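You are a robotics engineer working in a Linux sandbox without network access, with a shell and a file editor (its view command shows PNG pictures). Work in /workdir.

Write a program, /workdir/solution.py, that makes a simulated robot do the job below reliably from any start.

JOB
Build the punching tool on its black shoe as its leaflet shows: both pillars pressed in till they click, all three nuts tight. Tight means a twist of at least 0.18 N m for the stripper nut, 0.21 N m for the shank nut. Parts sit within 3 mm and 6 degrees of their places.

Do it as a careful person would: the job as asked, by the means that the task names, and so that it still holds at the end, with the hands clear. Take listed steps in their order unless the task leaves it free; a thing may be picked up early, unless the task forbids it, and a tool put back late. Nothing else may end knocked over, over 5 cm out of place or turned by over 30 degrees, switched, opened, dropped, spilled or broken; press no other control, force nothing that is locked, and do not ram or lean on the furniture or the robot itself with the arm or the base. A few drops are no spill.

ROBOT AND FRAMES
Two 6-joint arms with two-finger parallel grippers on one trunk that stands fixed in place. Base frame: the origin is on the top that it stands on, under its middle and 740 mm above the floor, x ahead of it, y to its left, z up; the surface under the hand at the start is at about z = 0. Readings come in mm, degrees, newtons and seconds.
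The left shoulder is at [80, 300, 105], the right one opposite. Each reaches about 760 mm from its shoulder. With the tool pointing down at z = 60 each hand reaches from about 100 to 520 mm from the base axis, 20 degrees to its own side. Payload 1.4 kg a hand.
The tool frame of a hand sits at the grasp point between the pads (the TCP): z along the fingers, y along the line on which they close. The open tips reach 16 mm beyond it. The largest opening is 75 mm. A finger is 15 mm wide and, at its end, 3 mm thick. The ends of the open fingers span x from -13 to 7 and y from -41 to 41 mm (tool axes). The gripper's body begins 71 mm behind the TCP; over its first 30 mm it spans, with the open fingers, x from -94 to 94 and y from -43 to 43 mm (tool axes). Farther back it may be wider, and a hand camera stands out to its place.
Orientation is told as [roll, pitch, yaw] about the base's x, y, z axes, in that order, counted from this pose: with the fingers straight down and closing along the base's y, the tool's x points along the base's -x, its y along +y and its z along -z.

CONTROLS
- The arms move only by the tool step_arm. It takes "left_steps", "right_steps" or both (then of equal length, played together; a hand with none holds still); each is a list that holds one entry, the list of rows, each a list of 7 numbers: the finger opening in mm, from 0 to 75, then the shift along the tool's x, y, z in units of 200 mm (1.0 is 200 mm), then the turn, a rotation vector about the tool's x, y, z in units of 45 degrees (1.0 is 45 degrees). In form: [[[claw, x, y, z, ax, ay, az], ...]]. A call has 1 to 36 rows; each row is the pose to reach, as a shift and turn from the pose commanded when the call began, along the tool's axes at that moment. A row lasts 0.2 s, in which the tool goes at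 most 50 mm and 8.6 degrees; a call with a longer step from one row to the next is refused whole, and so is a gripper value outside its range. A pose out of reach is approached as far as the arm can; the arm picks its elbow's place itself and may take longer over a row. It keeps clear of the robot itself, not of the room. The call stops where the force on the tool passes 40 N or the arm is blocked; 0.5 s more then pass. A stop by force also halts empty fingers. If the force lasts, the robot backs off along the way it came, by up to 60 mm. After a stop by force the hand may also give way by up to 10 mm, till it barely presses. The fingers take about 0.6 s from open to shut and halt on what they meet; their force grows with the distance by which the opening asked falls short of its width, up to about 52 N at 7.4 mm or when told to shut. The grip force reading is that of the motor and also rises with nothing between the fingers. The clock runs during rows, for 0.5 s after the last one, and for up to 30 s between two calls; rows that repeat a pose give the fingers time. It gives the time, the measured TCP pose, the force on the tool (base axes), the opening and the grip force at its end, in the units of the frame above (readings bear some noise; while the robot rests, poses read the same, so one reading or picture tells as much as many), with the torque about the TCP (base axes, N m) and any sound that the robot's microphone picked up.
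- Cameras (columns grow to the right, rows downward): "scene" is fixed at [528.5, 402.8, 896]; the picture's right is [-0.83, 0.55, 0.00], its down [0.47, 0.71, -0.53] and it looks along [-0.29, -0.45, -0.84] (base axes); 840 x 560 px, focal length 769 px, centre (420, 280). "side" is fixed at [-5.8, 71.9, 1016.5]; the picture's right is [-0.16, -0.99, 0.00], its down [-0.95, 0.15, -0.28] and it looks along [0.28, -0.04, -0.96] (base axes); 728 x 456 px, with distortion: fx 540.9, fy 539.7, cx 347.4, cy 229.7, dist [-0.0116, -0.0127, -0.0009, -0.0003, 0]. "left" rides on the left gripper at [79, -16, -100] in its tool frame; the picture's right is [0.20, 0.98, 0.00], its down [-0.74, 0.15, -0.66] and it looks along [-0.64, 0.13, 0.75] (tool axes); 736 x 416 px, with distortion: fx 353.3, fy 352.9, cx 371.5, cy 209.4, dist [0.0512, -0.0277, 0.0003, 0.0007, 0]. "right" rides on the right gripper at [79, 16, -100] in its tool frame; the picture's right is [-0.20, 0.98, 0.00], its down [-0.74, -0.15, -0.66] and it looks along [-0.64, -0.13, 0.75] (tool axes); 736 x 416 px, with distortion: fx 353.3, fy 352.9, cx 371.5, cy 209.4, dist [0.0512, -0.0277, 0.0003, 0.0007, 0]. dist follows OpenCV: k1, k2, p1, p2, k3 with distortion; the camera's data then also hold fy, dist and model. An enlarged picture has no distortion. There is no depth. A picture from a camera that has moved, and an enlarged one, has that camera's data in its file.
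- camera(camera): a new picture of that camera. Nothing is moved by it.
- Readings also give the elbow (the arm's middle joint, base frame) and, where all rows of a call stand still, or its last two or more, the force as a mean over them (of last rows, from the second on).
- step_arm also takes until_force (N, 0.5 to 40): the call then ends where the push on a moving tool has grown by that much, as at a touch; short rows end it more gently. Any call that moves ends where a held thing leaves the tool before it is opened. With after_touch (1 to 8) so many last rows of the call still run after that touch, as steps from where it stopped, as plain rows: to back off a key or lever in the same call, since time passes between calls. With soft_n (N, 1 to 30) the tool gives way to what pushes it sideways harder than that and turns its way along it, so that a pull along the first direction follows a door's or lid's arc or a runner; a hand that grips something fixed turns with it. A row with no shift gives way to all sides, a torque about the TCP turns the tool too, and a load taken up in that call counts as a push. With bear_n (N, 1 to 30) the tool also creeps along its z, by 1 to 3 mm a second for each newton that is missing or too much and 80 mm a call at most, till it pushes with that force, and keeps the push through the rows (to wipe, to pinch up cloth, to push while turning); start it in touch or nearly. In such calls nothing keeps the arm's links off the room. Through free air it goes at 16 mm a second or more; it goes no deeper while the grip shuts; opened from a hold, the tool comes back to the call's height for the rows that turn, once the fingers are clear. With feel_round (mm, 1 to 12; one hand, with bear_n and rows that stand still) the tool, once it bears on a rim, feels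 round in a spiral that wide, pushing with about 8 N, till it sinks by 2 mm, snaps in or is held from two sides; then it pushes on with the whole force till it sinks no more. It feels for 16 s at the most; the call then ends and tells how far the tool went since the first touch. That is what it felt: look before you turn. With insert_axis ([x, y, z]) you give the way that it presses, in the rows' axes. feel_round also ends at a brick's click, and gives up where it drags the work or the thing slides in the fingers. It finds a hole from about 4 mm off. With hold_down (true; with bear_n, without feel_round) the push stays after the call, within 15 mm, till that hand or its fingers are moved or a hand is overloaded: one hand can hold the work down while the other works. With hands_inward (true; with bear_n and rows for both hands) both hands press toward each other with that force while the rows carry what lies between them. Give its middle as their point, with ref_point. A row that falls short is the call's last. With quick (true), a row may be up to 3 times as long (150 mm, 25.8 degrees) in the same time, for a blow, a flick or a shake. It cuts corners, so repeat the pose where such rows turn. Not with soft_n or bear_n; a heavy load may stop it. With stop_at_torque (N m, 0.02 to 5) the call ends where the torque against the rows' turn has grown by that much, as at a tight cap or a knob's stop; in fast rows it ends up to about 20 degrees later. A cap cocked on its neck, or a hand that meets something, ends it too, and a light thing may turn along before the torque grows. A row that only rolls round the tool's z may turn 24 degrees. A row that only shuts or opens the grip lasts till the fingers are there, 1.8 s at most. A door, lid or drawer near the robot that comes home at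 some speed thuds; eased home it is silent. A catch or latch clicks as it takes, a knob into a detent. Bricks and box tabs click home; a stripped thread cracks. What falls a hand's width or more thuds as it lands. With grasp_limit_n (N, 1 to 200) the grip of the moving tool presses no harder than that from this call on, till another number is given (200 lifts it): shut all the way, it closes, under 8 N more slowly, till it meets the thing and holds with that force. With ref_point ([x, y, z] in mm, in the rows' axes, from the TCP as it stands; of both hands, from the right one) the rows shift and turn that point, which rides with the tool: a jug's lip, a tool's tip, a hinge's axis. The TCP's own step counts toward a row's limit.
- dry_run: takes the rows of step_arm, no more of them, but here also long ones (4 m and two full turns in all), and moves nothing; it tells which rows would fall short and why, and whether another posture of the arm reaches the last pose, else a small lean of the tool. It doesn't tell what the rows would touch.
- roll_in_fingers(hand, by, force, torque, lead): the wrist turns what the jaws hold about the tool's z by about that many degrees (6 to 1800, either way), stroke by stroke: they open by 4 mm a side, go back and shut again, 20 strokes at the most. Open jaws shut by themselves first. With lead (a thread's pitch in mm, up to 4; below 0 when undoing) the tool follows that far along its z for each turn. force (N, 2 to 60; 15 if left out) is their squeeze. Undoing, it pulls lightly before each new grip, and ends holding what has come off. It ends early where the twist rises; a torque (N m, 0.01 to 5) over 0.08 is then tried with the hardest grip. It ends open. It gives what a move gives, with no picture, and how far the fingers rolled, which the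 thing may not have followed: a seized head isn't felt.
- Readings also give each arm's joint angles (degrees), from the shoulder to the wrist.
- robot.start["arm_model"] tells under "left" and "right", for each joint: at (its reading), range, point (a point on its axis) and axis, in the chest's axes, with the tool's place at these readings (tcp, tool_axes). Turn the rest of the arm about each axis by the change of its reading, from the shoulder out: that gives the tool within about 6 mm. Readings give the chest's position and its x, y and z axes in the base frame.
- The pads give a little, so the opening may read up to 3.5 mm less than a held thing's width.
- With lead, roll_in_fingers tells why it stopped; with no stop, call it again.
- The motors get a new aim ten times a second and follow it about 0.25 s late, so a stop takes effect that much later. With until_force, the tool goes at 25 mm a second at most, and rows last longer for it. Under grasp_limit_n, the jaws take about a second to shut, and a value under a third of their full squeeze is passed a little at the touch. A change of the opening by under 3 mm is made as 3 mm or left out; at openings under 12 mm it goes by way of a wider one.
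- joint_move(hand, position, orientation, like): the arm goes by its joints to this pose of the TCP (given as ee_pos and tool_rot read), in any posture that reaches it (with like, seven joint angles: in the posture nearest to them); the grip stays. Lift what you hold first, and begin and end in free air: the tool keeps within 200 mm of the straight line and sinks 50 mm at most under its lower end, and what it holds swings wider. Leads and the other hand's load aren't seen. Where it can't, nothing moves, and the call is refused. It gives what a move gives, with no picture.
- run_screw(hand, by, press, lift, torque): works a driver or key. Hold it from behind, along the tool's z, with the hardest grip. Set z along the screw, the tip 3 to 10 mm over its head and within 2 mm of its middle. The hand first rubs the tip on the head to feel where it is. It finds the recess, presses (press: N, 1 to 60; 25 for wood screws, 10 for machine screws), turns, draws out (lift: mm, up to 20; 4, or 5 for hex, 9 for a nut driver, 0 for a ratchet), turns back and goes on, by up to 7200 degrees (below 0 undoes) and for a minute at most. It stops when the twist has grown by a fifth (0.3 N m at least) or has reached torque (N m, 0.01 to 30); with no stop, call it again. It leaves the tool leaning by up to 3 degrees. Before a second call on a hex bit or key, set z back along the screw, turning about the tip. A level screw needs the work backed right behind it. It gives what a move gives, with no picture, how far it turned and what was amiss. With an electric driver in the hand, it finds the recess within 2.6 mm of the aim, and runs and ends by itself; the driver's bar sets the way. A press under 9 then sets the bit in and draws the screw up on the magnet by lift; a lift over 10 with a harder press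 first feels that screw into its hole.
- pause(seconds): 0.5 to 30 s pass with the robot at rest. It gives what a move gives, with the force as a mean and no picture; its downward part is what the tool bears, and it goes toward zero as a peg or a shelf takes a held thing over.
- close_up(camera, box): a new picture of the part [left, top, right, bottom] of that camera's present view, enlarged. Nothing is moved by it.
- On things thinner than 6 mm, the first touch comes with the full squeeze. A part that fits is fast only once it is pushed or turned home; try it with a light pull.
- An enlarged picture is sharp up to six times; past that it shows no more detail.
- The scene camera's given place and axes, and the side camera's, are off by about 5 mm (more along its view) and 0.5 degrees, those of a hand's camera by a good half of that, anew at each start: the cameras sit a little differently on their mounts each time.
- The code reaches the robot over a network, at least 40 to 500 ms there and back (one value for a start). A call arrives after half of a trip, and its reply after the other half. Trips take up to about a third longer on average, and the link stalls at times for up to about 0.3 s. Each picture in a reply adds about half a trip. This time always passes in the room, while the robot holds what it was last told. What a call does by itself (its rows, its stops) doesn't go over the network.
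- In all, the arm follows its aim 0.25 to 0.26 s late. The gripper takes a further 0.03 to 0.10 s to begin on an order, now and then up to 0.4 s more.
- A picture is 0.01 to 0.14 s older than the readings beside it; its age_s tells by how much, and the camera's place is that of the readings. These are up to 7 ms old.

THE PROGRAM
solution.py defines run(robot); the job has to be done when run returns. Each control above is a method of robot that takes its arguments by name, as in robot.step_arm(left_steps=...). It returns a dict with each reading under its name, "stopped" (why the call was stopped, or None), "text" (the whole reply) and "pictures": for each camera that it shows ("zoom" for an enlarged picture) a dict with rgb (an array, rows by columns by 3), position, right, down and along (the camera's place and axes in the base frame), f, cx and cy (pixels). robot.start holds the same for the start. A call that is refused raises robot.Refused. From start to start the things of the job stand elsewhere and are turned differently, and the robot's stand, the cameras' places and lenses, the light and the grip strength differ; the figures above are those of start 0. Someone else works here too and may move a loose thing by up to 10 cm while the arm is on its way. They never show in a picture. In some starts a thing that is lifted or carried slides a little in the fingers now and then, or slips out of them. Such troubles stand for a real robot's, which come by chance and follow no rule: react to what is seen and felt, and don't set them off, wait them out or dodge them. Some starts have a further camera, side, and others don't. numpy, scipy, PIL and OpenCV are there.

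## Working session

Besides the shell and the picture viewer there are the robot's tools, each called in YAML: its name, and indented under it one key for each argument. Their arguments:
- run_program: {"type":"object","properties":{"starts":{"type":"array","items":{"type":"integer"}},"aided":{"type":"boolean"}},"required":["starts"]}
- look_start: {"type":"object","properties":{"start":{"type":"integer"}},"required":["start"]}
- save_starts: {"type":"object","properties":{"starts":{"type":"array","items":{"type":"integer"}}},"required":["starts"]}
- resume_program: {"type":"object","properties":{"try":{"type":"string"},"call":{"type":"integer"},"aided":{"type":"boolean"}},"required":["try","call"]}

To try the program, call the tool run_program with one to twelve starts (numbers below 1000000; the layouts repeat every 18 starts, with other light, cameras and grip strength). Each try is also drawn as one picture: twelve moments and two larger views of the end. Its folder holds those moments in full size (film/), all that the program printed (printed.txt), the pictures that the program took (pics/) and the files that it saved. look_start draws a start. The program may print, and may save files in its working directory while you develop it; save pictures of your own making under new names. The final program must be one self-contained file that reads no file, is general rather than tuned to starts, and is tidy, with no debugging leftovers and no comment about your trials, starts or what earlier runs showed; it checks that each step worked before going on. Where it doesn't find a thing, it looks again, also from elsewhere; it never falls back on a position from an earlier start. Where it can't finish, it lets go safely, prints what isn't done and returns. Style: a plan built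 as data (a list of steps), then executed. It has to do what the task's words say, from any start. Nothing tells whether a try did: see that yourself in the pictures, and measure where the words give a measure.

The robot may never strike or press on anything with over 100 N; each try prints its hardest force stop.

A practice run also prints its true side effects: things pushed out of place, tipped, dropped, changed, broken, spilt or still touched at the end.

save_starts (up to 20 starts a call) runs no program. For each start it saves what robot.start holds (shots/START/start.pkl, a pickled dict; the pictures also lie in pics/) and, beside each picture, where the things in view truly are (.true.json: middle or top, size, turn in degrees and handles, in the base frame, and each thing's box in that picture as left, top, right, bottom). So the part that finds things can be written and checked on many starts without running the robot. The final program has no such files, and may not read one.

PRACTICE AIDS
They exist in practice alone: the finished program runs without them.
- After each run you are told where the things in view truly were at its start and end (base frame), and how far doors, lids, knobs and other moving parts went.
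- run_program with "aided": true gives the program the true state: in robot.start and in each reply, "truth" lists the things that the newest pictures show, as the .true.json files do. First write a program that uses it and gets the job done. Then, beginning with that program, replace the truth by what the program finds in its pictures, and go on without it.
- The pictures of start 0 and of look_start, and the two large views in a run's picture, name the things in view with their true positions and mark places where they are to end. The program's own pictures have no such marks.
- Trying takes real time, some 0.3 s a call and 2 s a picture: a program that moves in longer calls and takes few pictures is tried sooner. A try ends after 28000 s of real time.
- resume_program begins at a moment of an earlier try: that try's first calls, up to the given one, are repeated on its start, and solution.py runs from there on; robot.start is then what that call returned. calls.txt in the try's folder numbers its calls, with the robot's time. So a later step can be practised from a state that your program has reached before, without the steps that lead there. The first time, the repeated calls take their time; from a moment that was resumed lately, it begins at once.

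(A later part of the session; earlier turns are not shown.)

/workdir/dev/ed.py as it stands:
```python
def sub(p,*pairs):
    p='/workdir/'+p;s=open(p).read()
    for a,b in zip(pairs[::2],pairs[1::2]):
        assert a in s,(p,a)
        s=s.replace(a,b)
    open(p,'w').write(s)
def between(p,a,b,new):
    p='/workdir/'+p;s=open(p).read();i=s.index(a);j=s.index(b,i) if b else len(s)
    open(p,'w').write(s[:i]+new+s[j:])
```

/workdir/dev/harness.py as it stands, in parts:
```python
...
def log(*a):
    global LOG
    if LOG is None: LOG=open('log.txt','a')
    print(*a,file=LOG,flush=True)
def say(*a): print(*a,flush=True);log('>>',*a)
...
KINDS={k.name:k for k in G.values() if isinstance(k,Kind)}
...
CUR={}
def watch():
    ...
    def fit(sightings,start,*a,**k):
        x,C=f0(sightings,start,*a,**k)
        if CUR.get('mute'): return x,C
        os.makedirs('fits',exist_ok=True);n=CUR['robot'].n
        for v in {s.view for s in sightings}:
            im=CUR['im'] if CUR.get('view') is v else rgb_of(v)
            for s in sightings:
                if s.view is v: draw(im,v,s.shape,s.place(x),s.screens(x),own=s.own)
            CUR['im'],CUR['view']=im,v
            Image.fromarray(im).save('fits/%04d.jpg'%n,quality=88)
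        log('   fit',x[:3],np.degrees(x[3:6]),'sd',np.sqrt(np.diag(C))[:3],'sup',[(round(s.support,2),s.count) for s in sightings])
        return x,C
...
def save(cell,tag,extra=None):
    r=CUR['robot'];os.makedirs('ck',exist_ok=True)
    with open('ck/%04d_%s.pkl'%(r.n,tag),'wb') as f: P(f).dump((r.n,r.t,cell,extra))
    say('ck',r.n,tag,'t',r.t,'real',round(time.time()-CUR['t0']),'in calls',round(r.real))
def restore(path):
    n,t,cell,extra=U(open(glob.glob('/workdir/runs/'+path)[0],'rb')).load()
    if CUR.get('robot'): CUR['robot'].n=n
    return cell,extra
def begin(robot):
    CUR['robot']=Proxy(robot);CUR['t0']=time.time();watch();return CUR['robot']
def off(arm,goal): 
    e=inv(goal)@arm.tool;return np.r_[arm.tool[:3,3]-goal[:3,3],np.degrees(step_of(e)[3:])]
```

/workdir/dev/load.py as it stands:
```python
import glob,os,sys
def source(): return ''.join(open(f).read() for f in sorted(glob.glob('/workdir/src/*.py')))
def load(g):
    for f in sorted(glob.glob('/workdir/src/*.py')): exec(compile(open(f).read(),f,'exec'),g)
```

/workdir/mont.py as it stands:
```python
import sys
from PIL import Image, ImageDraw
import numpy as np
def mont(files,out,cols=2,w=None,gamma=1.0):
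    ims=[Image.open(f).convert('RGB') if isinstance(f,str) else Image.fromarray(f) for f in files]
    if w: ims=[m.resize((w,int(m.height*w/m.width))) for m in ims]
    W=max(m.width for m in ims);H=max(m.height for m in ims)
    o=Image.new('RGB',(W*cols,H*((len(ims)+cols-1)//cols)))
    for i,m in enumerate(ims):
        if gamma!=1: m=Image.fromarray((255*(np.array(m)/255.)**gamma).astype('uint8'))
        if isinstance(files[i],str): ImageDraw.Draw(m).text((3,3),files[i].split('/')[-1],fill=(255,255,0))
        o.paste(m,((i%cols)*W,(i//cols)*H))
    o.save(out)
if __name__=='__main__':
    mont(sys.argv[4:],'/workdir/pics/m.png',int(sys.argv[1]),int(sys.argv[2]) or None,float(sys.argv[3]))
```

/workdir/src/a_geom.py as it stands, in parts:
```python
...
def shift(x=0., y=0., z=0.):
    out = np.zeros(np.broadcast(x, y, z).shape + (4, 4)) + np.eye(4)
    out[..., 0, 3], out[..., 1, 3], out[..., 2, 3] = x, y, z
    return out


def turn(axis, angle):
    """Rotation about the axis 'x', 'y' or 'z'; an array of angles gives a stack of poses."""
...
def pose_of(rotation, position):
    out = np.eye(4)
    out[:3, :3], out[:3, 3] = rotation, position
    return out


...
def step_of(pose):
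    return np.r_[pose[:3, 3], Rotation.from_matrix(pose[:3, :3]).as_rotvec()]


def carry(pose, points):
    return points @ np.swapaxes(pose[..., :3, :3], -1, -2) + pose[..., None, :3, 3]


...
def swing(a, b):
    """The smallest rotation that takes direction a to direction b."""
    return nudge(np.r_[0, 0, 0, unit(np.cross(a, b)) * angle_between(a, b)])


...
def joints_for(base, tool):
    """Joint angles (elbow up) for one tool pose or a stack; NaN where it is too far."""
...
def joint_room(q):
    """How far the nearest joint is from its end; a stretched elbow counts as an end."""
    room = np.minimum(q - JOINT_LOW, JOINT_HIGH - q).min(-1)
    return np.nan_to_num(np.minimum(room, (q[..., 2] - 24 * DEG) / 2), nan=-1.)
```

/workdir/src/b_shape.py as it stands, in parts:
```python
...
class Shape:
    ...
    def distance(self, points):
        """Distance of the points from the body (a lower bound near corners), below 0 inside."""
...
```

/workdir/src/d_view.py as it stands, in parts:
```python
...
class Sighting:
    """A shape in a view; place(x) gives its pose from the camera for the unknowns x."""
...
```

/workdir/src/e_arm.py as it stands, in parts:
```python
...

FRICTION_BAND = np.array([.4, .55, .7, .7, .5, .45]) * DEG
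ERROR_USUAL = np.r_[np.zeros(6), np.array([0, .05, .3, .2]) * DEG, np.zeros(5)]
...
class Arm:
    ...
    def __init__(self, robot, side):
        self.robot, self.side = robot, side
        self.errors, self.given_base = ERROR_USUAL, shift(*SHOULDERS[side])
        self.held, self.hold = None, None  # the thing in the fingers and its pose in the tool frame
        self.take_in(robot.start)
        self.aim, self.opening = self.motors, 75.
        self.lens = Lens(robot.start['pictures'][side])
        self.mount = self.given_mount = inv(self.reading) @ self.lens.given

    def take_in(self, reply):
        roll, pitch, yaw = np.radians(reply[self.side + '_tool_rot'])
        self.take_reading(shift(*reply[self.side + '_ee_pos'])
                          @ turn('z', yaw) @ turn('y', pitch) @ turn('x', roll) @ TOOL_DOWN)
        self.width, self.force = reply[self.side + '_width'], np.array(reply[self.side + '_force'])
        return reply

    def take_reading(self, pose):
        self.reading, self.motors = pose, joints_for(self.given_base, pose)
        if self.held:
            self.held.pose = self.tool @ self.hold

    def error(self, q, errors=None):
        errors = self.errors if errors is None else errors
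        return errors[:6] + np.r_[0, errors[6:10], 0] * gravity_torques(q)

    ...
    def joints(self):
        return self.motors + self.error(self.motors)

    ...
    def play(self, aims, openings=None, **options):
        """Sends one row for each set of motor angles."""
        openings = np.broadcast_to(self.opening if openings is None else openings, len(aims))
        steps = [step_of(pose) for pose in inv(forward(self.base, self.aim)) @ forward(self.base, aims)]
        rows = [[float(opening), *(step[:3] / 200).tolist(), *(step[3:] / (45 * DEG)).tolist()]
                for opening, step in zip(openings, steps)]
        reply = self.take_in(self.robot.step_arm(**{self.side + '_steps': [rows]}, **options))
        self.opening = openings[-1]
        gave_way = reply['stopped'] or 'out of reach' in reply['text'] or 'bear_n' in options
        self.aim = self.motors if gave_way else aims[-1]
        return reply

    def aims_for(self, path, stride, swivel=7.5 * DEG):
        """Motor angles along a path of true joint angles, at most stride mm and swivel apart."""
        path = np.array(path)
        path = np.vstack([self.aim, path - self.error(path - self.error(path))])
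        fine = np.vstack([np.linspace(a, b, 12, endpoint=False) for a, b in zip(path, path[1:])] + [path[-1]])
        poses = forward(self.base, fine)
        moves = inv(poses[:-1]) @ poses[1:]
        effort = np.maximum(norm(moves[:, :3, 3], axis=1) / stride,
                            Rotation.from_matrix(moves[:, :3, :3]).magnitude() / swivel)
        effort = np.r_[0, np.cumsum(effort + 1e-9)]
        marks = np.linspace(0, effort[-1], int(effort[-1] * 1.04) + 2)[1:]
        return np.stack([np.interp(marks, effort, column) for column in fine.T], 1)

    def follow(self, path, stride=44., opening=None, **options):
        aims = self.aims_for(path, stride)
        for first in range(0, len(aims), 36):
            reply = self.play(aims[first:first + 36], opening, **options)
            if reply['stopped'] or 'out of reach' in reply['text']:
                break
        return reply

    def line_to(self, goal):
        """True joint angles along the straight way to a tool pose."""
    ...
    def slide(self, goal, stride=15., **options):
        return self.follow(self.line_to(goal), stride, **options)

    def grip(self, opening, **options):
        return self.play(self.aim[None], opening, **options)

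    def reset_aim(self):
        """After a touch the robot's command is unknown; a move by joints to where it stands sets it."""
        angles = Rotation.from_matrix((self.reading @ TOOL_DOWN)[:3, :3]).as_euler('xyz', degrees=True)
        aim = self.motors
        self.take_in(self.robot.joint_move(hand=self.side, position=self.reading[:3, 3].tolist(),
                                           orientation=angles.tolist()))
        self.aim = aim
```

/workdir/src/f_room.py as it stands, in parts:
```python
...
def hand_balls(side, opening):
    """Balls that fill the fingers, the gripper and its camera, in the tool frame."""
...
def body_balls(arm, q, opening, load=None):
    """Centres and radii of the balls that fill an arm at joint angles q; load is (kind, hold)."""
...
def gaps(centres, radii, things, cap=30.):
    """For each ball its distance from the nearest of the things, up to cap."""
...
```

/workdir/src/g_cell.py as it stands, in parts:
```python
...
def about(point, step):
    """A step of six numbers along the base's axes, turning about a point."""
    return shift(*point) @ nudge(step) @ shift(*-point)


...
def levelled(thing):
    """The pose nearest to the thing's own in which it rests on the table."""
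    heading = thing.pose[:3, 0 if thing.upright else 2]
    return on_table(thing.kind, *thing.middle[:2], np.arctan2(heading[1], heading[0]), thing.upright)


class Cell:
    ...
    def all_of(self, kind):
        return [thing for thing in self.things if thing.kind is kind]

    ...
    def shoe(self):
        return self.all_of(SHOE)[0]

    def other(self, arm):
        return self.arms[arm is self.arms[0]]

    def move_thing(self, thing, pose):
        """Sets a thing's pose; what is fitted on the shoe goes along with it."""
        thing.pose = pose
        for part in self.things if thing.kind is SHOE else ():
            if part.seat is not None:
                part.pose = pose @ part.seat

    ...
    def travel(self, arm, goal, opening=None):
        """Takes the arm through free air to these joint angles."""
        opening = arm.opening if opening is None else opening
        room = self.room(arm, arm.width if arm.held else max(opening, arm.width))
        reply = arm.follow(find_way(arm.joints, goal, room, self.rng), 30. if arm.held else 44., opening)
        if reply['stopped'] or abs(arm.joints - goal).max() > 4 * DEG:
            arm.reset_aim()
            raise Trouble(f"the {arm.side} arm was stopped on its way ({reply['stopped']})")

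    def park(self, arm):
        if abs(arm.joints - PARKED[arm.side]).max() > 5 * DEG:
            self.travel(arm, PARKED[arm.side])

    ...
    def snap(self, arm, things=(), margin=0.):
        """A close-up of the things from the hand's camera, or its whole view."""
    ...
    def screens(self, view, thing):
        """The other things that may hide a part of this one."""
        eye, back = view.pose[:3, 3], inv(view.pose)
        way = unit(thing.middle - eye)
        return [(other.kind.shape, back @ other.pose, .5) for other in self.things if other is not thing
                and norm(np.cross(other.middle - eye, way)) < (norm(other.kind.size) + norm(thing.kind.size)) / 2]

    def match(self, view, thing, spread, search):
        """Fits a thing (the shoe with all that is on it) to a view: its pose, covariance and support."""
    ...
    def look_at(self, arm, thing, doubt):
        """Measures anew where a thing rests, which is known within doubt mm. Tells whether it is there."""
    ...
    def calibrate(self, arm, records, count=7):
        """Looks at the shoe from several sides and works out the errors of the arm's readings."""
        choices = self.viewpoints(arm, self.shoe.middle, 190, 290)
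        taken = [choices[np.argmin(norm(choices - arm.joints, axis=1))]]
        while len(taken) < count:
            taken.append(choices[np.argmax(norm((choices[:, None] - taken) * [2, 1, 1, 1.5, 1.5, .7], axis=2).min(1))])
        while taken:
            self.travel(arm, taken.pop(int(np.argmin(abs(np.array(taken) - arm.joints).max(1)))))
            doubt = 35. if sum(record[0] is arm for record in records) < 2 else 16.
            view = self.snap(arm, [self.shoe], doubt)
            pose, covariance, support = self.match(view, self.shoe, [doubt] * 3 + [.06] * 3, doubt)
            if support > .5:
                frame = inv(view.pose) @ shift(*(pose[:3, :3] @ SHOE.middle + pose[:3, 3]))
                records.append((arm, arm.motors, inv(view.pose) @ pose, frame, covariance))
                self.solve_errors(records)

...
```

run_program:
  starts: [0]
  aided: true

```text
start 0: the program ran to its end; ended at 184 s after 97 calls; force stops 0; side effects: none; picture: runs/007_start0/film.png
truly, at the start (base frame, mm): die shoe middle [330.0, -50.0, 28.0], turned -90.0 degrees; die spring middle [231.0, -39.0, 22.0], turned -11.0 degrees; die spring middle [476.0, -7.0, 22.0], turned -32.0 degrees; round die middle [217.0, 118.0, 11.0], turned -98.0 degrees; stripper bar middle [277.0, -242.0, 5.0], turned -111.0 degrees; punch plate middle [112.0, -110.0, 13.0], turned 135.0 degrees; round punch middle [400.0, 145.0, 37.0], turned -90.0 degrees; guide pillar middle [443.0, 104.0, 11.0], turned -83.0 degrees; stripper nut middle [479.0, -284.0, 7.0], turned -78.0 degrees; guide pillar middle [442.0, -199.0, 11.0], turned 160.0 degrees; stripper nut middle [394.0, -292.0, 7.0], turned 89.0 degrees; shank nut middle [241.0, -105.0, 15.0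], turned -55.0 degrees; round stone middle [384.0, 322.0, 10.0], turned -90.0 degrees; hexagon stone middle [386.0, 378.0, 9.0], turned -76.0 degrees; hexagon stone middle [278.0, 320.0, 9.0], turned -50.0 degrees; necklace leaflet middle [609.0, 540.0, 133.0], turned -90.0 degrees
truly, at the end (base frame, mm): die shoe middle [330.0, -50.0, 28.0], turned -90.0 degrees; die spring middle [231.0, -39.0, 22.0], turned -11.0 degrees; die spring middle [476.0, -7.0, 22.0], turned -32.0 degrees; round die middle [217.0, 118.0, 11.0], turned -98.0 degrees; stripper bar middle [277.0, -242.0, 5.0], turned -111.0 degrees; punch plate middle [112.0, -110.0, 13.0], turned 135.0 degrees; round punch middle [400.0, 145.0, 37.0], turned -90.0 degrees; guide pillar middle [443.0, 104.0, 11.0], turned -83.0 degrees; stripper nut middle [479.0, -284.0, 7.0], turned -78.0 degrees; guide pillar middle [442.0, -199.0, 11.0], turned 160.0 degrees; stripper nut middle [394.0, -292.0, 7.0], turned 89.0 degrees; shank nut middle [241.0, -105.0, 15.0], turned -55.0 degrees; hexagon stone middle [278.0, 320.0, 9.0], turned -50.0 degrees; round stone middle [384.0, 322.0, 10.0], turned -90.0 degrees; hexagon stone middle [386.0, 378.0, 9.0], turned -76.0 degrees; punching tool leaflet middle [606.0, -51.0, 133.0], turned -90.0 degrees
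[ 0.41  0.14 -0.16  0.82 -0.91 -1.36 -0.    0.05  0.49  0.39] [ 2.45 -0.97  1.25] [ 0.71 -0.47]
[ 0.37 -0.06  0.13 -1.41  1.17 -2.07 -0.01  0.05  0.32  0.27] [-2.44  0.98  0.06] [-0.22 -0.66]
[0.1  1.49 0.   0.   0.   0.15]
ck 37 cal t 82.2 real 78 in calls 57
plain [ 0.52 -0.39 -0.34  0.08 -0.06 -0.1 ] [0.56 0.86 1.31 0.01 0.19 0.06] s each 0.9
iter [-0.08  0.11  0.27  0.    0.01  0.02] [0.57 0.26 1.15 0.06 0.27 0.12] s each 2.3
lead [-0.38 -0.22  0.02  0.    0.05 -0.09] [0.29 0.42 0.43 0.13 0.18 0.08] s each 1.2
dither1 [-0.17  0.16 -0.12 -0.06  0.06 -0.02] [0.49 0.26 0.42 0.07 0.09 0.12] s each 2.4
dither2 [-0.2  -0.36 -0.14 -0.05  0.02 -0.09] [0.48 0.34 0.27 0.1  0.12 0.14] s each 2.8
dither3 [-0.72 -0.07  0.32 -0.01  0.14 -0.03] [0.47 0.39 0.22 0.04 0.09 0.05] s each 2.7
slow [-0.03 -0.22  0.11  0.08 -0.02  0.02] [0.78 0.77 0.93 0.01 0.18 0.06] s each 1.9
```

```bash
cd /workdir; cat > src/h_grasp.py <<'E'


# ---------------------------------------------------------------- choosing grasps

class Grasp:
    """A way to hold a kind of part: at one of its grips, leaning by tilt about the line of closing."""

    def __init__(self, kind, height, width, depth, tilt):
        self.kind, self.width, self.tilt = kind, width, tilt
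        self.hand = shift(z=height) @ turn('y', tilt) @ TOOL_DOWN @ shift(z=depth - 16)


@functools.cache
def grasps_for(kind):
    """All grasps in which the hand touches the part with its pads alone."""
    tilts = np.arange(-135, 136, 5 if kind is SHANK else 7.5) * DEG
    grasps = [Grasp(kind, *grip, tilt) for grip in kind.grips for tilt in tilts]

    def fits(grasp):
        balls = hand_balls('left', grasp.width + 2)
        return (kind.shape.distance(carry(grasp.hand, balls[:, :3])) > balls[:, 3]).all()
    return list(filter(fits, grasps))


def backed_off(tool, rise):
    """Where the hand waits before it goes in to a grasp: above it, and back along its fingers."""
    return shift(z=.4 * rise) @ tool @ shift(z=-.6 * rise)


class Options:
    """How well an arm can hold a part at a pose, for each grasp and each spin round the part's axis.

    rise is how far the hand has to move off from there: straight up if it carries the part.
    """

    def __init__(self, arm, grasps, pose, things, rise, carried):
        kind = grasps[0].kind
        spins = np.arange(0, 360, 15 if kind.round and pose[2, 2] > .9 else 180) * DEG
        if pose[2, 2] < .9:
            spins = (spins + np.array([[0], [-15], [15]]) * DEG).ravel()
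        self.tools = pose @ turn('z', spins) @ np.array([grasp.hand for grasp in grasps])[:, None]
        above = shift(z=rise) @ self.tools if carried else backed_off(self.tools, rise)
        q = joints_for(arm.base, np.array([self.tools, above]))
        spare = joint_room(q).min(0)
        self.cost = np.where((spare > 2.5 * DEG) & (self.tools[..., 2, 2] < -.1), 0., np.inf)
        self.opening = np.zeros(self.cost.shape)
        widths = np.array([grasp.width for grasp in grasps])[:, None] + self.opening
        for width in np.unique(widths):
            live = np.isfinite(self.cost) & (widths == width)
            if live.any():
                self.cost[live], self.opening[live] = self.crowding(arm, q[:, live], width, things, carried)
        self.cost += (np.exp(-spare.clip(0) / (6 * DEG)) * 3 + 2 * (1 + self.tools[..., 2, 2])
                      + 12 * self.tools[..., 2, 1] ** 2)
        self.best = self.cost.min(1)

    @staticmethod
    def crowding(arm, q, width, things, carried):
        """The cost of the nearness of other things, and the opening that suits it."""
        costs, openings = [], width + np.array([9.] if carried else [20., 13., 8.])
        for opening in openings:
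            centres, radii = body_balls(arm, q, opening)
            gap, floor = gaps(centres, radii, things), centres[..., 2] - radii
            fingers = gap[..., radii < 6].min((0, 2))
            body = np.minimum(gap, floor)[..., radii > 6].min((0, 2))
            cost = 4 * np.exp(-fingers.clip(0) / 2.5) + 4 * np.exp(-body.clip(0) / 7) + 8 / (opening - width)
            costs.append(np.where((fingers > .3) & (body > 2) & (floor.min((0, 2)) > .2), cost, np.inf))
        return np.min(costs, 0), openings[np.argmin(costs, 0)]
E
python - <<'E'
import sys;sys.path.insert(0,'dev')
from ed import *
sub('src/e_arm.py','FRICTION_BAND = np.array([.4, .55, .7, .7, .5, .45]) * DEG','FRICTION_LAG = np.array([.15, .2, .25, .25, .2, .17]) * DEG',
"path = np.vstack([self.aim, path","path = np.vstack([self.motors, path",
"        return np.stack([np.interp(marks, effort, column) for column in fine.T], 1)\n",
"""        aims = np.stack([np.interp(marks, effort, column) for column in fine.T], 1)
        return aims + FRICTION_LAG * np.tanh(np.diff(aims, axis=0, prepend=path[:1]) / (.05 * DEG))
""","stride=44.","stride=42.","swivel=7.5","swivel=7.")
sub('src/g_cell.py','else 44.','else 42.')
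E
cat > dev/xp.py <<'E'
from harness import *
def others(c,t): return [o for o in c.things if o is not t]
def plan(c,t,seat,rise,arms=None,only=None):
    gs=[g for g in grasps_for(t.kind) if only is None or only(g)];best=(np.inf,)
    for a in arms or c.arms:
        o1=Options(a,gs,levelled(t) if t.kind is not PUNCH else t.pose,others(c,t),50,False);o2=Options(a,gs,seat,others(c,t),rise,True)
        tot=o1.best+o2.best;i=tot.argmin();log('plan',a.side,np.isfinite(o1.best).sum(),np.isfinite(o2.best).sum(),tot[i],gs[i].tilt/DEG)
        if tot[i]<best[0]:best=(tot[i],a,gs[i])
    return best
def choose(c,a,g,t,pose,rise,carried,near=.5):
    o=Options(a,[g],pose,others(c,t),rise,carried);q=joints_for(a.base,o.tools[0])
    i=np.argmin(o.cost[0]+np.nan_to_num(near*abs(q-a.joints).max(1)));assert np.isfinite(o.cost[0,i]),'no option'
    return o.tools[0,i],o.opening[0,i]
def pick(c,a,t,g,look=True,**kw):
    c.park(c.other(a))
    tool,w=choose(c,a,g,t,t.pose,50,False)
    c.travel(a,joints_for(a.base,backed_off(tool,50)),w)
    if look:
        p=t.middle;assert c.look_at(a,t,10),'not seen';log('moved by',t.middle-p)
    tool,w=choose(c,a,g,t,t.pose,50,False,20)
    a.follow([*a.line_to(backed_off(tool,40))[-1:],*[joints_for(a.base,backed_off(tool,d)) for d in(30,20,10,0)]],10,w)
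    log('at grasp',off(a,tool));a.grip(0,**kw)
    a.held,a.hold=t,inv(a.tool)@t.pose;say('gripped',t.kind.name,a.side,a.width,'tilt',round(g.tilt/DEG),'hold',step_of(a.hold@turn('z',0))[:3])
    a.slide(shift(z=30)@a.tool)
def inhand(c,a,v):
    t=a.held;mid=(a.hold@np.r_[t.kind.middle,1])[:3];H=a.hold
    s=Sighting(v,t.kind.shape,lambda x:inv(a.mount)@about(mid,x)@H)
    x,C=G['fit']([s],np.zeros(6),[2,1.5,1.5,.015,.04,.015],5)
    a.hold=about(mid,x)@H;t.pose=a.tool@a.hold;return s.support
def above(c,a,g,seatrel,rise):
    t=a.held;tool,w=choose(c,a,g,t,c.shoe.pose@seatrel,rise,True)
    spin=inv(c.shoe.pose@seatrel)@tool@inv(g.hand)
    def goal(z):
        part=c.shoe.pose@shift(z=z)@seatrel@spin;now=tool@a.hold
        if t.kind.round: part=pose_of(swing(now[:3,2],part[:3,2])[:3,:3]@now[:3,:3],part[:3,3])
        elif part[:3,0]@now[:3,0]<0: part=part@turn('z',np.pi)
        return part@inv(a.hold)
    c.travel(a,joints_for(a.base,goal(rise)))
    for k in range(2):
        v=c.snap(a,[c.shoe,t],6);inhand(c,a,v)
        pose,C,sup=c.match(v,c.shoe,[5,5,3,.012,.012,.02],6);c.move_thing(c.shoe,pose)
        log('off',off(a,goal(rise)))
        if k==0:a.slide(goal(rise-6));rise-=6
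    return goal
def rel(c,t): 
    r=inv(c.shoe.pose)@t.pose;return np.r_[r[:3,3],np.degrees(r[:2,2])]
def release(c,a,seat,spare=10,up=35):
    t=a.held;a.held=None;a.grip(a.width+spare)
    if seat is not None:t.seat=seat;t.pose=c.shoe.pose@seat
    a.slide(backed_off(a.tool,up));a.reset_aim()
def truth(c,name):
    c.robot.camera(camera='scene');say([(t['centre'],t['foot_top_z'],t['tilt'],t['yaw']) for t in c.robot.truth if name in t['name']])
E
cat > solution.py <<'E'
import sys;sys.path.insert(0,'/workdir/dev')
from xp import *
def run(robot):
    robot=begin(robot);c,rec=restore('007_start0/ck/*cal.pkl')
    for kind,seat,rise in((DIE,shift(z=10),28),(BAR,shift(z=34)@turn('z',np.pi/2),38)):
        t=c.all_of(kind)[0];cost,a,g=plan(c,t,c.shoe.pose@seat,rise)
        pick(c,a,t,g);goal=above(c,a,g,seat,rise)
        a.slide(goal(rise-15),5);say('pre',rel(c,t))
        r=a.slide(goal(-4),4,until_force=6);say('down',rel(c,t),r['stopped'],a.force)
        release(c,a,seat);truth(c,kind.name);save(c,kind.name[-3:])
E
```

```text
(no output)
```

resume_program:
  try: "007_start0"
  call: 37
  aided: true

```text
start 0: the program crashed; ended at 107 s after 18 calls; force stops 0; side effects: none; picture: runs/008_start0/film.png
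truly, at the start (base frame, mm): die shoe middle [330.0, -50.0, 28.0], turned -90.0 degrees; die spring middle [231.0, -39.0, 22.0], turned -11.0 degrees; die spring middle [476.0, -7.0, 22.0], turned -32.0 degrees; round die middle [217.0, 118.0, 11.0], turned -98.0 degrees; stripper bar middle [277.0, -242.0, 5.0], turned -111.0 degrees; punch plate middle [112.0, -110.0, 13.0], turned 135.0 degrees; round punch middle [400.0, 145.0, 37.0], turned -90.0 degrees; guide pillar middle [443.0, 104.0, 11.0], turned -83.0 degrees; stripper nut middle [479.0, -284.0, 7.0], turned -78.0 degrees; guide pillar middle [442.0, -199.0, 11.0], turned 160.0 degrees; stripper nut middle [394.0, -292.0, 7.0], turned 89.0 degrees; shank nut middle [241.0, -105.0, 15.0], turned -55.0 degrees; round stone middle [384.0, 322.0, 10.0], turned -90.0 degrees; hexagon stone middle [386.0, 378.0, 9.0], turned -76.0 degrees; hexagon stone middle [278.0, 320.0, 9.0], turned -50.0 degrees; necklace leaflet middle [609.0, 540.0, 133.0], turned -90.0 degrees
truly, at the end (base frame, mm): die shoe middle [330.0, -50.0, 28.0], turned -90.0 degrees; die spring middle [231.0, -39.0, 22.0], turned -11.0 degrees; die spring middle [476.0, -7.0, 22.0], turned -32.0 degrees; round die middle [330.0, -50.0, 21.0], turned -104.0 degrees; stripper bar middle [277.0, -242.0, 5.0], turned -111.0 degrees; punch plate middle [112.0, -110.0, 13.0], turned 135.0 degrees; round punch middle [400.0, 145.0, 37.0], turned -90.0 degrees; guide pillar middle [443.0, 104.0, 11.0], turned -83.0 degrees; stripper nut middle [479.0, -284.0, 7.0], turned -78.0 degrees; guide pillar middle [442.0, -199.0, 11.0], turned 160.0 degrees; stripper nut middle [394.0, -292.0, 7.0], turned 89.0 degrees; shank nut middle [241.0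, -105.0, 15.0], turned -55.0 degrees; hexagon stone middle [278.0, 320.0, 9.0], turned -50.0 degrees; round stone middle [384.0, 322.0, 10.0], turned -90.0 degrees; hexagon stone middle [386.0, 378.0, 9.0], turned -76.0 degrees; punching tool leaflet middle [606.0, -51.0, 133.0], turned -90.0 degrees
gripped die left 27.1 tilt -7 hold [ 2.4  -0.52 27.89]
pre [-0.57 -0.58 22.46  0.12  0.23]
down [-0.59 -1.62 13.95  0.22  0.52] stopped in row 3 (left hand): the force on the tool changed by as much as was asked; the commanded pose now lies on the row's line, as far along as the tool got [-2.5  1.1 -1.6]
[([330.0, -50.0, 28.0], [0.0, 55.0], 0, -90.0), ([231.0, -39.0, 22.0], [0.0, 44.0], 0, -11.0), ([476.0, -7.0, 22.0], [0.0, 44.0], 0, -32.0), ([330.0, -50.0, 21.0], [10.0, 32.0], 0, -104.0)]
ck 52 die t 100.4 real 21 in calls 19
Traceback (most recent call last):
  File "solution.py", line 7, in run
    pick(c,a,t,g);goal=above(c,a,g,seat,rise)
    ~~~~^^^^^^^^^
  File "/workdir/dev/xp.py", line 20, in pick
    tool,w=choose(c,a,g,t,t.pose,50,False,20)
           ~~~~~~^^^^^^^^^^^^^^^^^^^^^^^^^^^^
  File "/workdir/dev/xp.py", line 12, in choose
    i=np.argmin(o.cost[0]+np.nan_to_num(near*abs(q-a.joints).max(1)));assert np.isfinite(o.cost[0,i]),'no option'
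                                                                             ~~~~~~~~~~~^^^^^^^^^^^^^
AssertionError: no option
```

```bash
cd /workdir; cut -c1-230 runs/008_start0/log.txt; python mont.py 2 736 1 runs/008_start0/fits/*.jpg
```

```text
plan left 12 8 3.6410741918411356 -7.499999999999999
plan right 11 8 3.6971495090172177 0.0
38 step_arm left t 85.2 rows 8  [208.6, 112.6, 78.2] [-2.0, -7.1, 5.2] F [-0.8, 2.0, 0.3] T [0.04, 0.03, -0.06] w 46.9 0.1  
39 close_up {'camera': 'left', 'box': [248, 26, 504, 171]}
   fit [-1.92 -1.26  3.47] [ 0.07 -0.59 -0.  ] sd [0.47 0.16 0.77] sup [(0.91, 137)]
moved by [-1.92 -1.26  3.47]
40 step_arm left t 87.4 rows 5  [209.4, 110.7, 33.2] [-1.9, -7.4, 5.3] F [0.0, -1.1, 1.0] T [0.01, 0.03, 0.0] w 46.9 0.1  
at grasp [-0.6  -0.87  0.54  0.01  0.1   0.1 ]
41 step_arm left t 88.7 rows 1  [210.2, 112.1, 32.2] [-1.9, -7.4, 5.4] F [0.6, -0.9, -0.3] T [0.01, 0.02, 0.01] w 27.1 52.3  
>> gripped die left 27.1 tilt -7 hold [ 2.4  -0.52 27.89]
42 step_arm left t 90.1 rows 3  [210.1, 113.3, 60.4] [-1.4, -7.0, 5.4] F [-1.1, -0.4, -2.1] T [-0.04, -0.02, 0.01] w 27.1 52.5  
43 step_arm left t 92.7 rows 9  [324.9, -52.6, 65.0] [-1.6, -6.4, -1.3] F [-4.8, 5.8, -2.9] T [0.0, -0.01, -0.06] w 27.1 51.8  
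44 close_up {'camera': 'left', 'box': [149, 0, 603, 257]}
   fit [-1.04  0.44  0.55] [-0.45 -1.1   0.05] sd [0.4  0.16 0.67] sup [(0.87, 99)]
   fit [-0.81  0.18  0.68] [-0.33  0.23 -0.14] sd [0.13 0.11 0.19] sup [(0.92, 305)]
off [ 0.28  0.85 -3.1  -1.05 -0.88  0.13]
45 step_arm left t 94.1 rows 1  [323.4, -53.6, 59.8] [-2.4, -5.5, -1.5] F [4.4, -5.2, -0.1] T [0.04, 0.04, 0.0] w 27.1 51.9  
46 close_up {'camera': 'left', 'box': [141, 0, 618, 270]}
   fit [ 0.04 -0.01  0.23] [-0.16  0.49  0.02] sd [0.44 0.17 0.66] sup [(0.9, 99)]
   fit [1.81 1.18 0.09] [-0.08  0.    0.22] sd [0.12 0.11 0.19] sup [(0.9, 345)]
off [-2.5  -0.44 -4.3  -0.68  0.59  0.08]
47 step_arm left t 95.7 rows 2  [325.3, -53.3, 54.1] [-2.9, -5.9, -1.3] F [1.9, -2.1, -1.1] T [0.08, 0.01, 0.03] w 27.1 52.6  
>> pre [-0.57 -0.58 22.46  0.12  0.23]
48 step_arm left t 97.2 rows 5 {'until_force': 6} [324.3, -53.5, 45.6] [-2.8, -5.6, -1.3] F [-2.5, 1.1, -1.6] T [-0.01, -0.02, 0.02] w 27.1 52.0 stopped in row 3 (left hand): the force on the tool changed by as much as was asked; 
>> down [-0.59 -1.62 13.95  0.22  0.52] stopped in row 3 (left hand): the force on the tool changed by as much as was asked; the commanded pose now lies on the row's line, as far along as the tool got [-2.5  1.1 -1.6]
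49 step_arm left t 98.1 rows 1  [324.6, -53.9, 45.8] [-2.9, -5.7, -1.3] F [-0.1, -1.5, -0.4] T [-0.01, -0.04, -0.01] w 37.0 0.1  
50 step_arm left t 99.5 rows 3  [322.8, -52.2, 80.5] [-2.7, -5.5, -1.4] F [-2.3, 2.3, -2.9] T [-0.04, -0.03, 0.04] w 37.0 0.0  
51 joint_move left t 100.4 rows 0  [323.1, -52.2, 80.7] [-2.7, -5.5, -1.4] F [-0.4, 0.5, 0.7] T [-0.01, -0.01, 0.01] w 37.0 0.1  
52 camera {'camera': 'scene'}
>> [([330.0, -50.0, 28.0], [0.0, 55.0], 0, -90.0), ([231.0, -39.0, 22.0], [0.0, 44.0], 0, -11.0), ([476.0, -7.0, 22.0], [0.0, 44.0], 0, -32.0), ([330.0, -50.0, 21.0], [10.0, 32.0], 0, -104.0)]
>> ck 52 die t 100.4 real 21 in calls 19
plan left 0 9 inf -135.0
plan right 5 10 1.9559928219706344 -7.499999999999999
53 step_arm left t 104.2 rows 13  [220.0, 352.8, 221.3] [0.5, -41.4, 17.4] F [-0.4, -0.6, 2.1] T [-0.03, 0.05, 0.02] w 37.0 0.0  
54 step_arm right t 106.1 rows 6  [272.3, -237.9, 69.2] [1.0, -5.4, -23.6] F [1.2, 0.5, 0.9] T [0.0, 0.06, 0.06] w 45.9 0.0  
55 close_up {'camera': 'right', 'box': [147, 0, 561, 234]}
   fit [ 2.97 -2.22 -1.13] [-0.32 -0.17 -0.06] sd [0.31 0.22 0.67] sup [(0.9, 227)]
moved by [ 2.97 -2.22 -1.13]
```

View /workdir/pics/m.png

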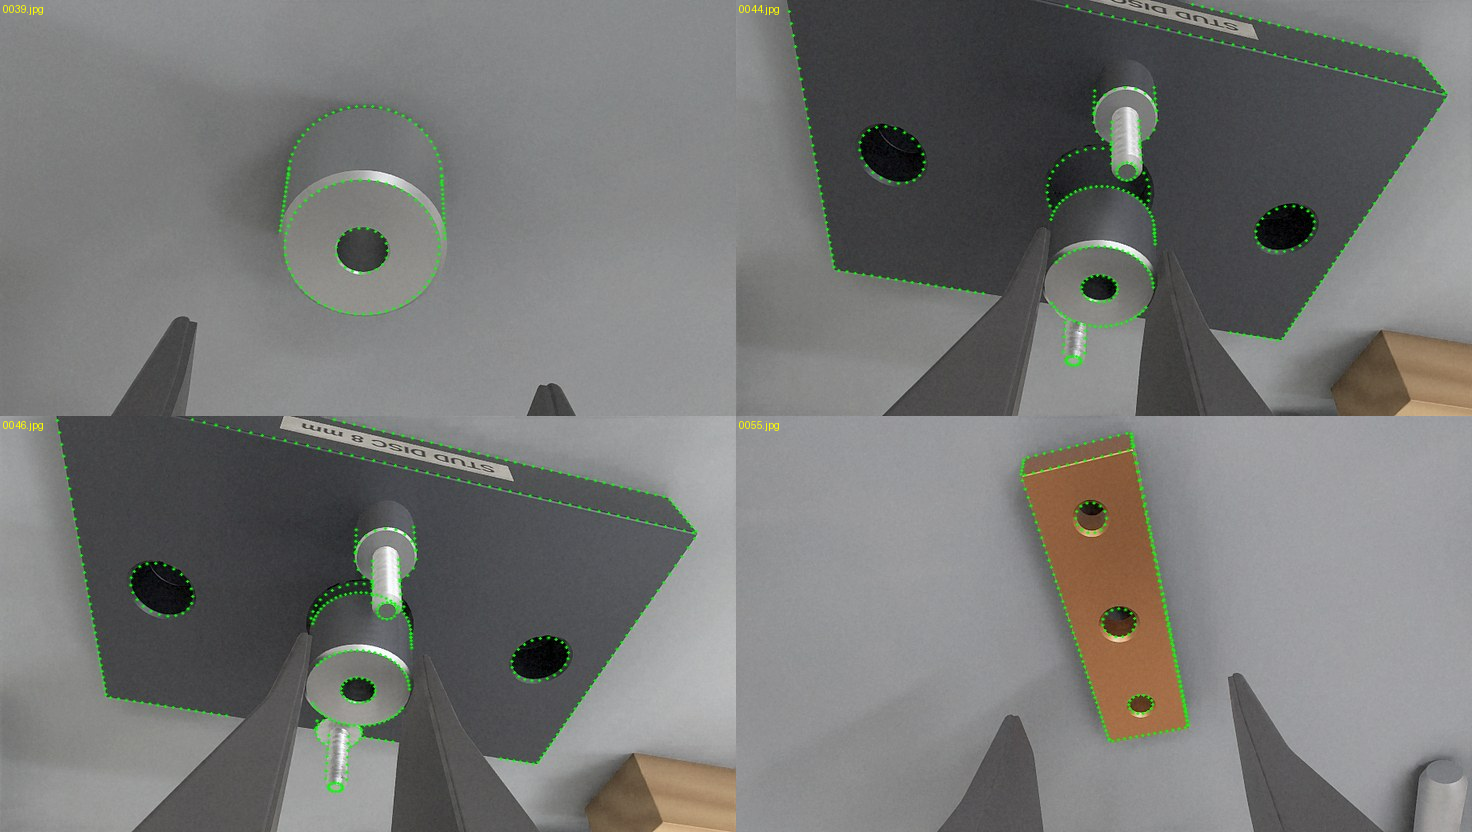

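```bash
cd /workdir; python - <<'E'
import sys;sys.path.insert(0,'dev')
from ed import *
sub('src/e_arm.py','FRICTION_LAG = np.array([.15, .2, .25, .25, .2, .17]) * DEG\n','FRICTION_LAG = np.array([.15, .2, .25, .25, .2, .17]) * DEG\nPLAY = np.array([.11, 0, 0, 0, 0, 0]) * DEG\n',
"        self.take_in(robot.start)\n","        self.motors, self.slack = None, np.zeros(6)  # slack: where the links lie within their gears' play\n        self.take_in(robot.start)\n",
"        self.reading, self.motors = pose, joints_for(self.given_base, pose)\n","        self.reading = pose\n        self.turn_motors(joints_for(self.given_base, pose))\n",
"    def error(self, q,","""    def turn_motors(self, motors):
        if self.motors is not None:
            self.slack = np.clip(self.slack + self.motors - motors, -PLAY, PLAY)
        self.motors = motors

    def error(self, q,""",
"return self.motors + self.error(self.motors)","return self.motors + self.slack + self.error(self.motors)",
"        reply = self.take_in(self.robot.step_arm(**{self.side + '_steps': [rows]}, **options))\n",
"""        reply = self.robot.step_arm(**{self.side + '_steps': [rows]}, **options)
        for aim in () if reply['stopped'] else aims[:-2]:
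            self.turn_motors(aim)
        self.take_in(reply)
""",
"np.vstack([self.motors, path","np.vstack([self.motors + self.slack, path","aims + FRICTION_LAG *","aims + (FRICTION_LAG + PLAY) *")
sub('src/g_cell.py',"records.append((arm, arm.motors,","records.append((arm, arm.motors + arm.slack,")
sub('dev/xp.py',"    tool,w=choose(c,a,g,t,t.pose,50,False,20)\n","    L=levelled(t) if t.kind is not PUNCH else t.pose\n    tool,w=choose(c,a,g,t,L,50,False,20);tool=t.pose@inv(L)@tool\n")
sub('dev/harness.py',"    if CUR.get('robot'): CUR['robot'].n=n\n","    if CUR.get('robot'): CUR['robot'].n=n\n    for a in cell.arms: a.__dict__.setdefault('slack',np.zeros(6))\n",
"        log('   fit',","        pickle.dump([(s.view.pose,s.place(x),s.support,next((k.name for k in KINDS.values() if k.shape is s.shape),None),s.view.screens[0][1] if s.view.screens else None) for s in sightings],open('fits/%04d.pkl'%n,'ab'))\n        log('   fit',")
E
head -3 runs/008_start0/calls.txt; tail -2 runs/008_start0/calls.txt; ls runs/008_start0/pics
cat > solution.py <<'E'
import sys;sys.path.insert(0,'/workdir/dev')
from xp import *
def bear(a,n,rows=6,**kw):
    axis=(a.tool[:3,:3].T@-UP).tolist()
    r=a.play(np.tile(a.aim,(rows,1)),bear_n=n,insert_axis=axis,**kw);return r
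def run(robot):
    robot=begin(robot);c,rec=restore('008_start0/ck/*die.pkl')
    kind,seat,rise=(BAR,shift(z=34)@turn('z',np.pi/2),38)
    t=c.all_of(kind)[0];cost,a,g=plan(c,t,c.shoe.pose@seat,rise)
    pick(c,a,t,g);goal=above(c,a,g,seat,rise)
    a.slide(goal(24),5);say('pre',rel(c,t))
    for k in range(2):
        bear(a,5);say('down',rel(c,t),a.force)
    release(c,a,seat);truth(c,kind.name);save(c,'bar')
    seat=shift(0,30,44);t=c.all_of(NUT)[0];cost,a,g=plan(c,t,c.shoe.pose@seat,28,only=lambda g:abs(g.tilt)<.01)
    pick(c,a,t,g);goal=above(c,a,g,seat,28)
    a.slide(goal(14),5);say('pre',rel(c,t))
    for k in range(2):
        bear(a,4);say('down',rel(c,t),a.force)
    v=c.snap(a,[t],25);truth(c,'stripper nut');save(c,'nut')
    for k in range(3):
        r=a.take_in(robot.roll_in_fingers(hand=a.side,by=360,lead=1.,force=20,torque=.25));say(rel(c,t),[l for l in r['text'].split('\n') if not l.startswith(('left_','right_','chest'))])
        v=c.snap(a,[t],25);truth(c,'stripper nut')
E
```

```text
1 0.2 s close_up
2 0.6 s close_up
3 3.0 s step_arm
54 106.1 s step_arm
55 106.4 s close_up
051_zoom.json
051_zoom.png
058_zoom.json
058_zoom.png
060_zoom.json
060_zoom.png
067_scene.json
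067_scene.png
071_zoom.json
071_zoom.png
```

resume_program:
  try: "008_start0"
  call: 52
  aided: true

```text
start 0: the program ran to its end; ended at 353 s after 40 calls; force stops 0; side effects: none; picture: runs/009_start0/film.png
truly, at the start (base frame, mm): die shoe middle [330.0, -50.0, 28.0], turned -90.0 degrees; die spring middle [231.0, -39.0, 22.0], turned -11.0 degrees; die spring middle [476.0, -7.0, 22.0], turned -32.0 degrees; round die middle [217.0, 118.0, 11.0], turned -98.0 degrees; stripper bar middle [277.0, -242.0, 5.0], turned -111.0 degrees; punch plate middle [112.0, -110.0, 13.0], turned 135.0 degrees; round punch middle [400.0, 145.0, 37.0], turned -90.0 degrees; guide pillar middle [443.0, 104.0, 11.0], turned -83.0 degrees; stripper nut middle [479.0, -284.0, 7.0], turned -78.0 degrees; guide pillar middle [442.0, -199.0, 11.0], turned 160.0 degrees; stripper nut middle [394.0, -292.0, 7.0], turned 89.0 degrees; shank nut middle [241.0, -105.0, 15.0], turned -55.0 degrees; round stone middle [384.0, 322.0, 10.0], turned -90.0 degrees; hexagon stone middle [386.0, 378.0, 9.0], turned -76.0 degrees; hexagon stone middle [278.0, 320.0, 9.0], turned -50.0 degrees; necklace leaflet middle [609.0, 540.0, 133.0], turned -90.0 degrees
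truly, at the end (base frame, mm): die shoe middle [330.0, -50.0, 28.0], turned -90.0 degrees; die spring middle [231.0, -39.0, 22.0], turned -11.0 degrees; die spring middle [476.0, -7.0, 22.0], turned -32.0 degrees; round die middle [330.0, -50.0, 21.0], turned -104.0 degrees; stripper bar middle [329.0, -50.0, 39.0], turned -89.0 degrees; punch plate middle [112.0, -110.0, 13.0], turned 135.0 degrees; round punch middle [400.0, 145.0, 37.0], turned -90.0 degrees; guide pillar middle [443.0, 104.0, 11.0], turned -83.0 degrees; stripper nut middle [360.0, -50.0, 57.0], turned -45.0 degrees; guide pillar middle [442.0, -199.0, 11.0], turned 160.0 degrees; stripper nut middle [394.0, -292.0, 7.0], turned 89.0 degrees; shank nut middle [241.0, -105.0, 15.0], turned -55.0 degrees; hexagon stone middle [278.0, 320.0, 9.0], turned -50.0 degrees; punching tool leaflet middle [606.0, -51.0, 133.0], turned -90.0 degrees; small round stone middle [332.0, 350.0, 9.0], turned -90.0 degrees; round stone middle [384.0, 322.0, 10.0], turned -90.0 degrees
gripped stripper bar right 25.4 tilt -7 hold [ 2.22 -0.53 18.76]
pre [ 1.1   1.78 57.7  -0.11 -0.02]
down [-0.55 -0.06 43.24 -0.02 -0.22] [-0.7 -0.5 -0.5]
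down [-0.4   0.02 32.57 -0.02 -0.32] [1.8 1.4 5.2]
[([330.0, -50.0, 39.0], [34.0, 44.0], 0, -91.0)]
ck 69 bar t 124.4 real 26 in calls 26
gripped stripper nut right 24.8 tilt 0 hold [ 0.79  0.09 18.53]
pre [ 0.56 28.95 56.88 -0.18  0.14]
down [ 0.07 30.59 49.12 -0.04 -0.35] [3.3 1.7 5.5]
down [ 0.07 30.64 49.23  0.01 -0.44] [ 2.9 -0.2  5.3]
[([360.0, -50.0, 57.0], [50.0, 64.0], 0, -44.0), ([394.0, -292.0, 7.0], [0.0, 14.0], 0, 89.0)]
ck 83 nut t 143.9 real 53 in calls 52
[ 1.39 31.11 46.09  0.17 -0.42] ['time_s: 216.3', 'fingers rolled: 3.0', 'strokes: 3']
[([360.0, -50.0, 57.0], [50.0, 64.0], 0, -44.0), ([394.0, -292.0, 7.0], [0.0, 14.0], 0, 89.0)]
[ 0.12 38.21 44.3   1.62 -1.18] ['time_s: 279.5', 'fingers rolled: 3.0', 'strokes: 3']
[([360.0, -50.0, 57.0], [50.0, 64.0], 0, -45.0), ([394.0, -292.0, 7.0], [0.0, 14.0], 0, 89.0)]
[ 5.77 31.43 42.89  0.94  0.94] ['time_s: 351.9', 'fingers rolled: 3.0', 'strokes: 3']
[([360.0, -50.0, 57.0], [50.0, 64.0], 0, -45.0), ([394.0, -292.0, 7.0], [0.0, 14.0], 0, 89.0)]
```

```bash
cd /workdir; grep -v close_up runs/009_start0/log.txt | cut -c1-330 | tail -32; python mont.py 3 620 0.7 $(ls runs/009_start0/pics/*zoom.png | tail -6)
```

```text
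73 step_arm right t 132.6 rows 1  [480.3, -284.6, 15.8] [-1.8, 1.5, -95.5] F [0.2, -0.1, 1.4] T [-0.04, 0.03, 0.01] w 24.8 52.5  
>> gripped stripper nut right 24.8 tilt 0 hold [ 0.79  0.09 18.53]
74 step_arm right t 133.9 rows 3  [479.9, -285.0, 42.6] [-2.2, 1.5, -95.5] F [1.2, -0.6, -0.1] T [0.04, -0.03, -0.02] w 24.8 52.1  
75 step_arm right t 136.9 rows 11  [360.0, -50.8, 89.6] [-1.4, 0.9, -62.4] F [3.5, 0.9, 1.1] T [0.03, 0.08, 0.02] w 24.8 51.0  
   fit [-1.39 -0.44 -0.72] [-0.09  0.64  0.  ] sd [0.51 0.18 0.69] sup [(0.92, 70)]
   fit [-0.86 -0.31 -0.53] [ 0.36 -0.13  0.16] sd [0.08 0.19 0.31] sup [(0.81, 128), (0.0, 0), (0.93, 177)]
off [ 0.64 -0.35  0.24  0.26  0.47 -0.08]
77 step_arm right t 138.4 rows 1  [358.7, -51.7, 80.5] [-1.5, 0.3, -62.4] F [2.8, 1.6, -0.4] T [-0.01, 0.04, 0.02] w 24.8 51.6  
   fit [-0.04 -0.    0.01] [-0.06 -0.02  0.  ] sd [0.53 0.19 0.71] sup [(0.9, 70)]
   fit [-0.    0.06  0.13] [ 0.08 -0.05  0.06] sd [0.09 0.18 0.27] sup [(0.81, 127), (0.0, 0), (0.93, 176)]
off [-0.71 -1.57 -3.15  0.5  -0.18 -0.1 ]
79 step_arm right t 140.0 rows 2  [358.4, -50.6, 74.5] [-1.4, 0.4, -62.4] F [0.3, 0.3, -0.4] T [0.01, -0.01, -0.03] w 24.8 52.1  
>> pre [ 0.56 28.95 56.88 -0.18  0.14]
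80 step_arm right t 142.0 rows 6 {'bear_n': 4, 'insert_axis': [0.02068615954843455, -0.005292642289763364, 0.9997720093805035]} [360.0, -50.2, 66.7] [-0.9, 0.3, -62.5] F [3.3, 1.7, 5.5] T [-0.1, 0.19, 0.02] w 24.8 51.9  
>> down [ 0.07 30.59 49.12 -0.04 -0.35] [3.3 1.7 5.5]
81 step_arm right t 143.9 rows 6 {'bear_n': 4, 'insert_axis': [0.022696935995370614, -0.013922789142922457, 0.9996454396629356]} [360.1, -50.3, 66.8] [-0.8, 0.3, -62.5] F [2.9, -0.2, 5.3] T [-0.1, 0.07, 0.05] w 24.8 52.1  
>> down [ 0.07 30.64 49.23  0.01 -0.44] [ 2.9 -0.2  5.3]
83 camera {'camera': 'scene'}
>> [([360.0, -50.0, 57.0], [50.0, 64.0], 0, -44.0), ([394.0, -292.0, 7.0], [0.0, 14.0], 0, 89.0)]
>> ck 83 nut t 143.9 real 53 in calls 52
84 roll_in_fingers right t 216.3 rows 0 {'by': 360, 'lead': 1.0, 'force': 20, 'torque': 0.25} [361.0, -52.1, 63.3] [-1.1, 0.1, -84.4] F [1.5, 0.7, 1.3] T [0.01, -0.04, 0.03] w 74.6 0.0  fingers rolled: 3.0 | strokes: 3
>> [ 1.39 31.11 46.09  0.17 -0.42] ['time_s: 216.3', 'fingers rolled: 3.0', 'strokes: 3']
86 camera {'camera': 'scene'}
>> [([360.0, -50.0, 57.0], [50.0, 64.0], 0, -44.0), ([394.0, -292.0, 7.0], [0.0, 14.0], 0, 89.0)]
87 roll_in_fingers right t 279.5 rows 0 {'by': 360, 'lead': 1.0, 'force': 20, 'torque': 0.25} [368.9, -52.4, 61.5] [-0.2, 1.5, -85.3] F [1.2, 0.2, 0.9] T [-0.03, 0.01, 0.0] w 74.9 0.1  fingers rolled: 3.0 | strokes: 3
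>> [ 0.12 38.21 44.3   1.62 -1.18] ['time_s: 279.5', 'fingers rolled: 3.0', 'strokes: 3']
89 camera {'camera': 'scene'}
>> [([360.0, -50.0, 57.0], [50.0, 64.0], 0, -45.0), ([394.0, -292.0, 7.0], [0.0, 14.0], 0, 89.0)]
90 roll_in_fingers right t 351.9 rows 0 {'by': 360, 'lead': 1.0, 'force': 20, 'torque': 0.25} [362.7, -57.8, 60.2] [-2.4, 1.0, -85.7] F [-0.4, 0.5, 0.3] T [-0.02, -0.01, 0.04] w 74.6 0.0  fingers rolled: 3.0 | strokes: 3
>> [ 5.77 31.43 42.89  0.94  0.94] ['time_s: 351.9', 'fingers rolled: 3.0', 'strokes: 3']
92 camera {'camera': 'scene'}
>> [([360.0, -50.0, 57.0], [50.0, 64.0], 0, -45.0), ([394.0, -292.0, 7.0], [0.0, 14.0], 0, 89.0)]
```

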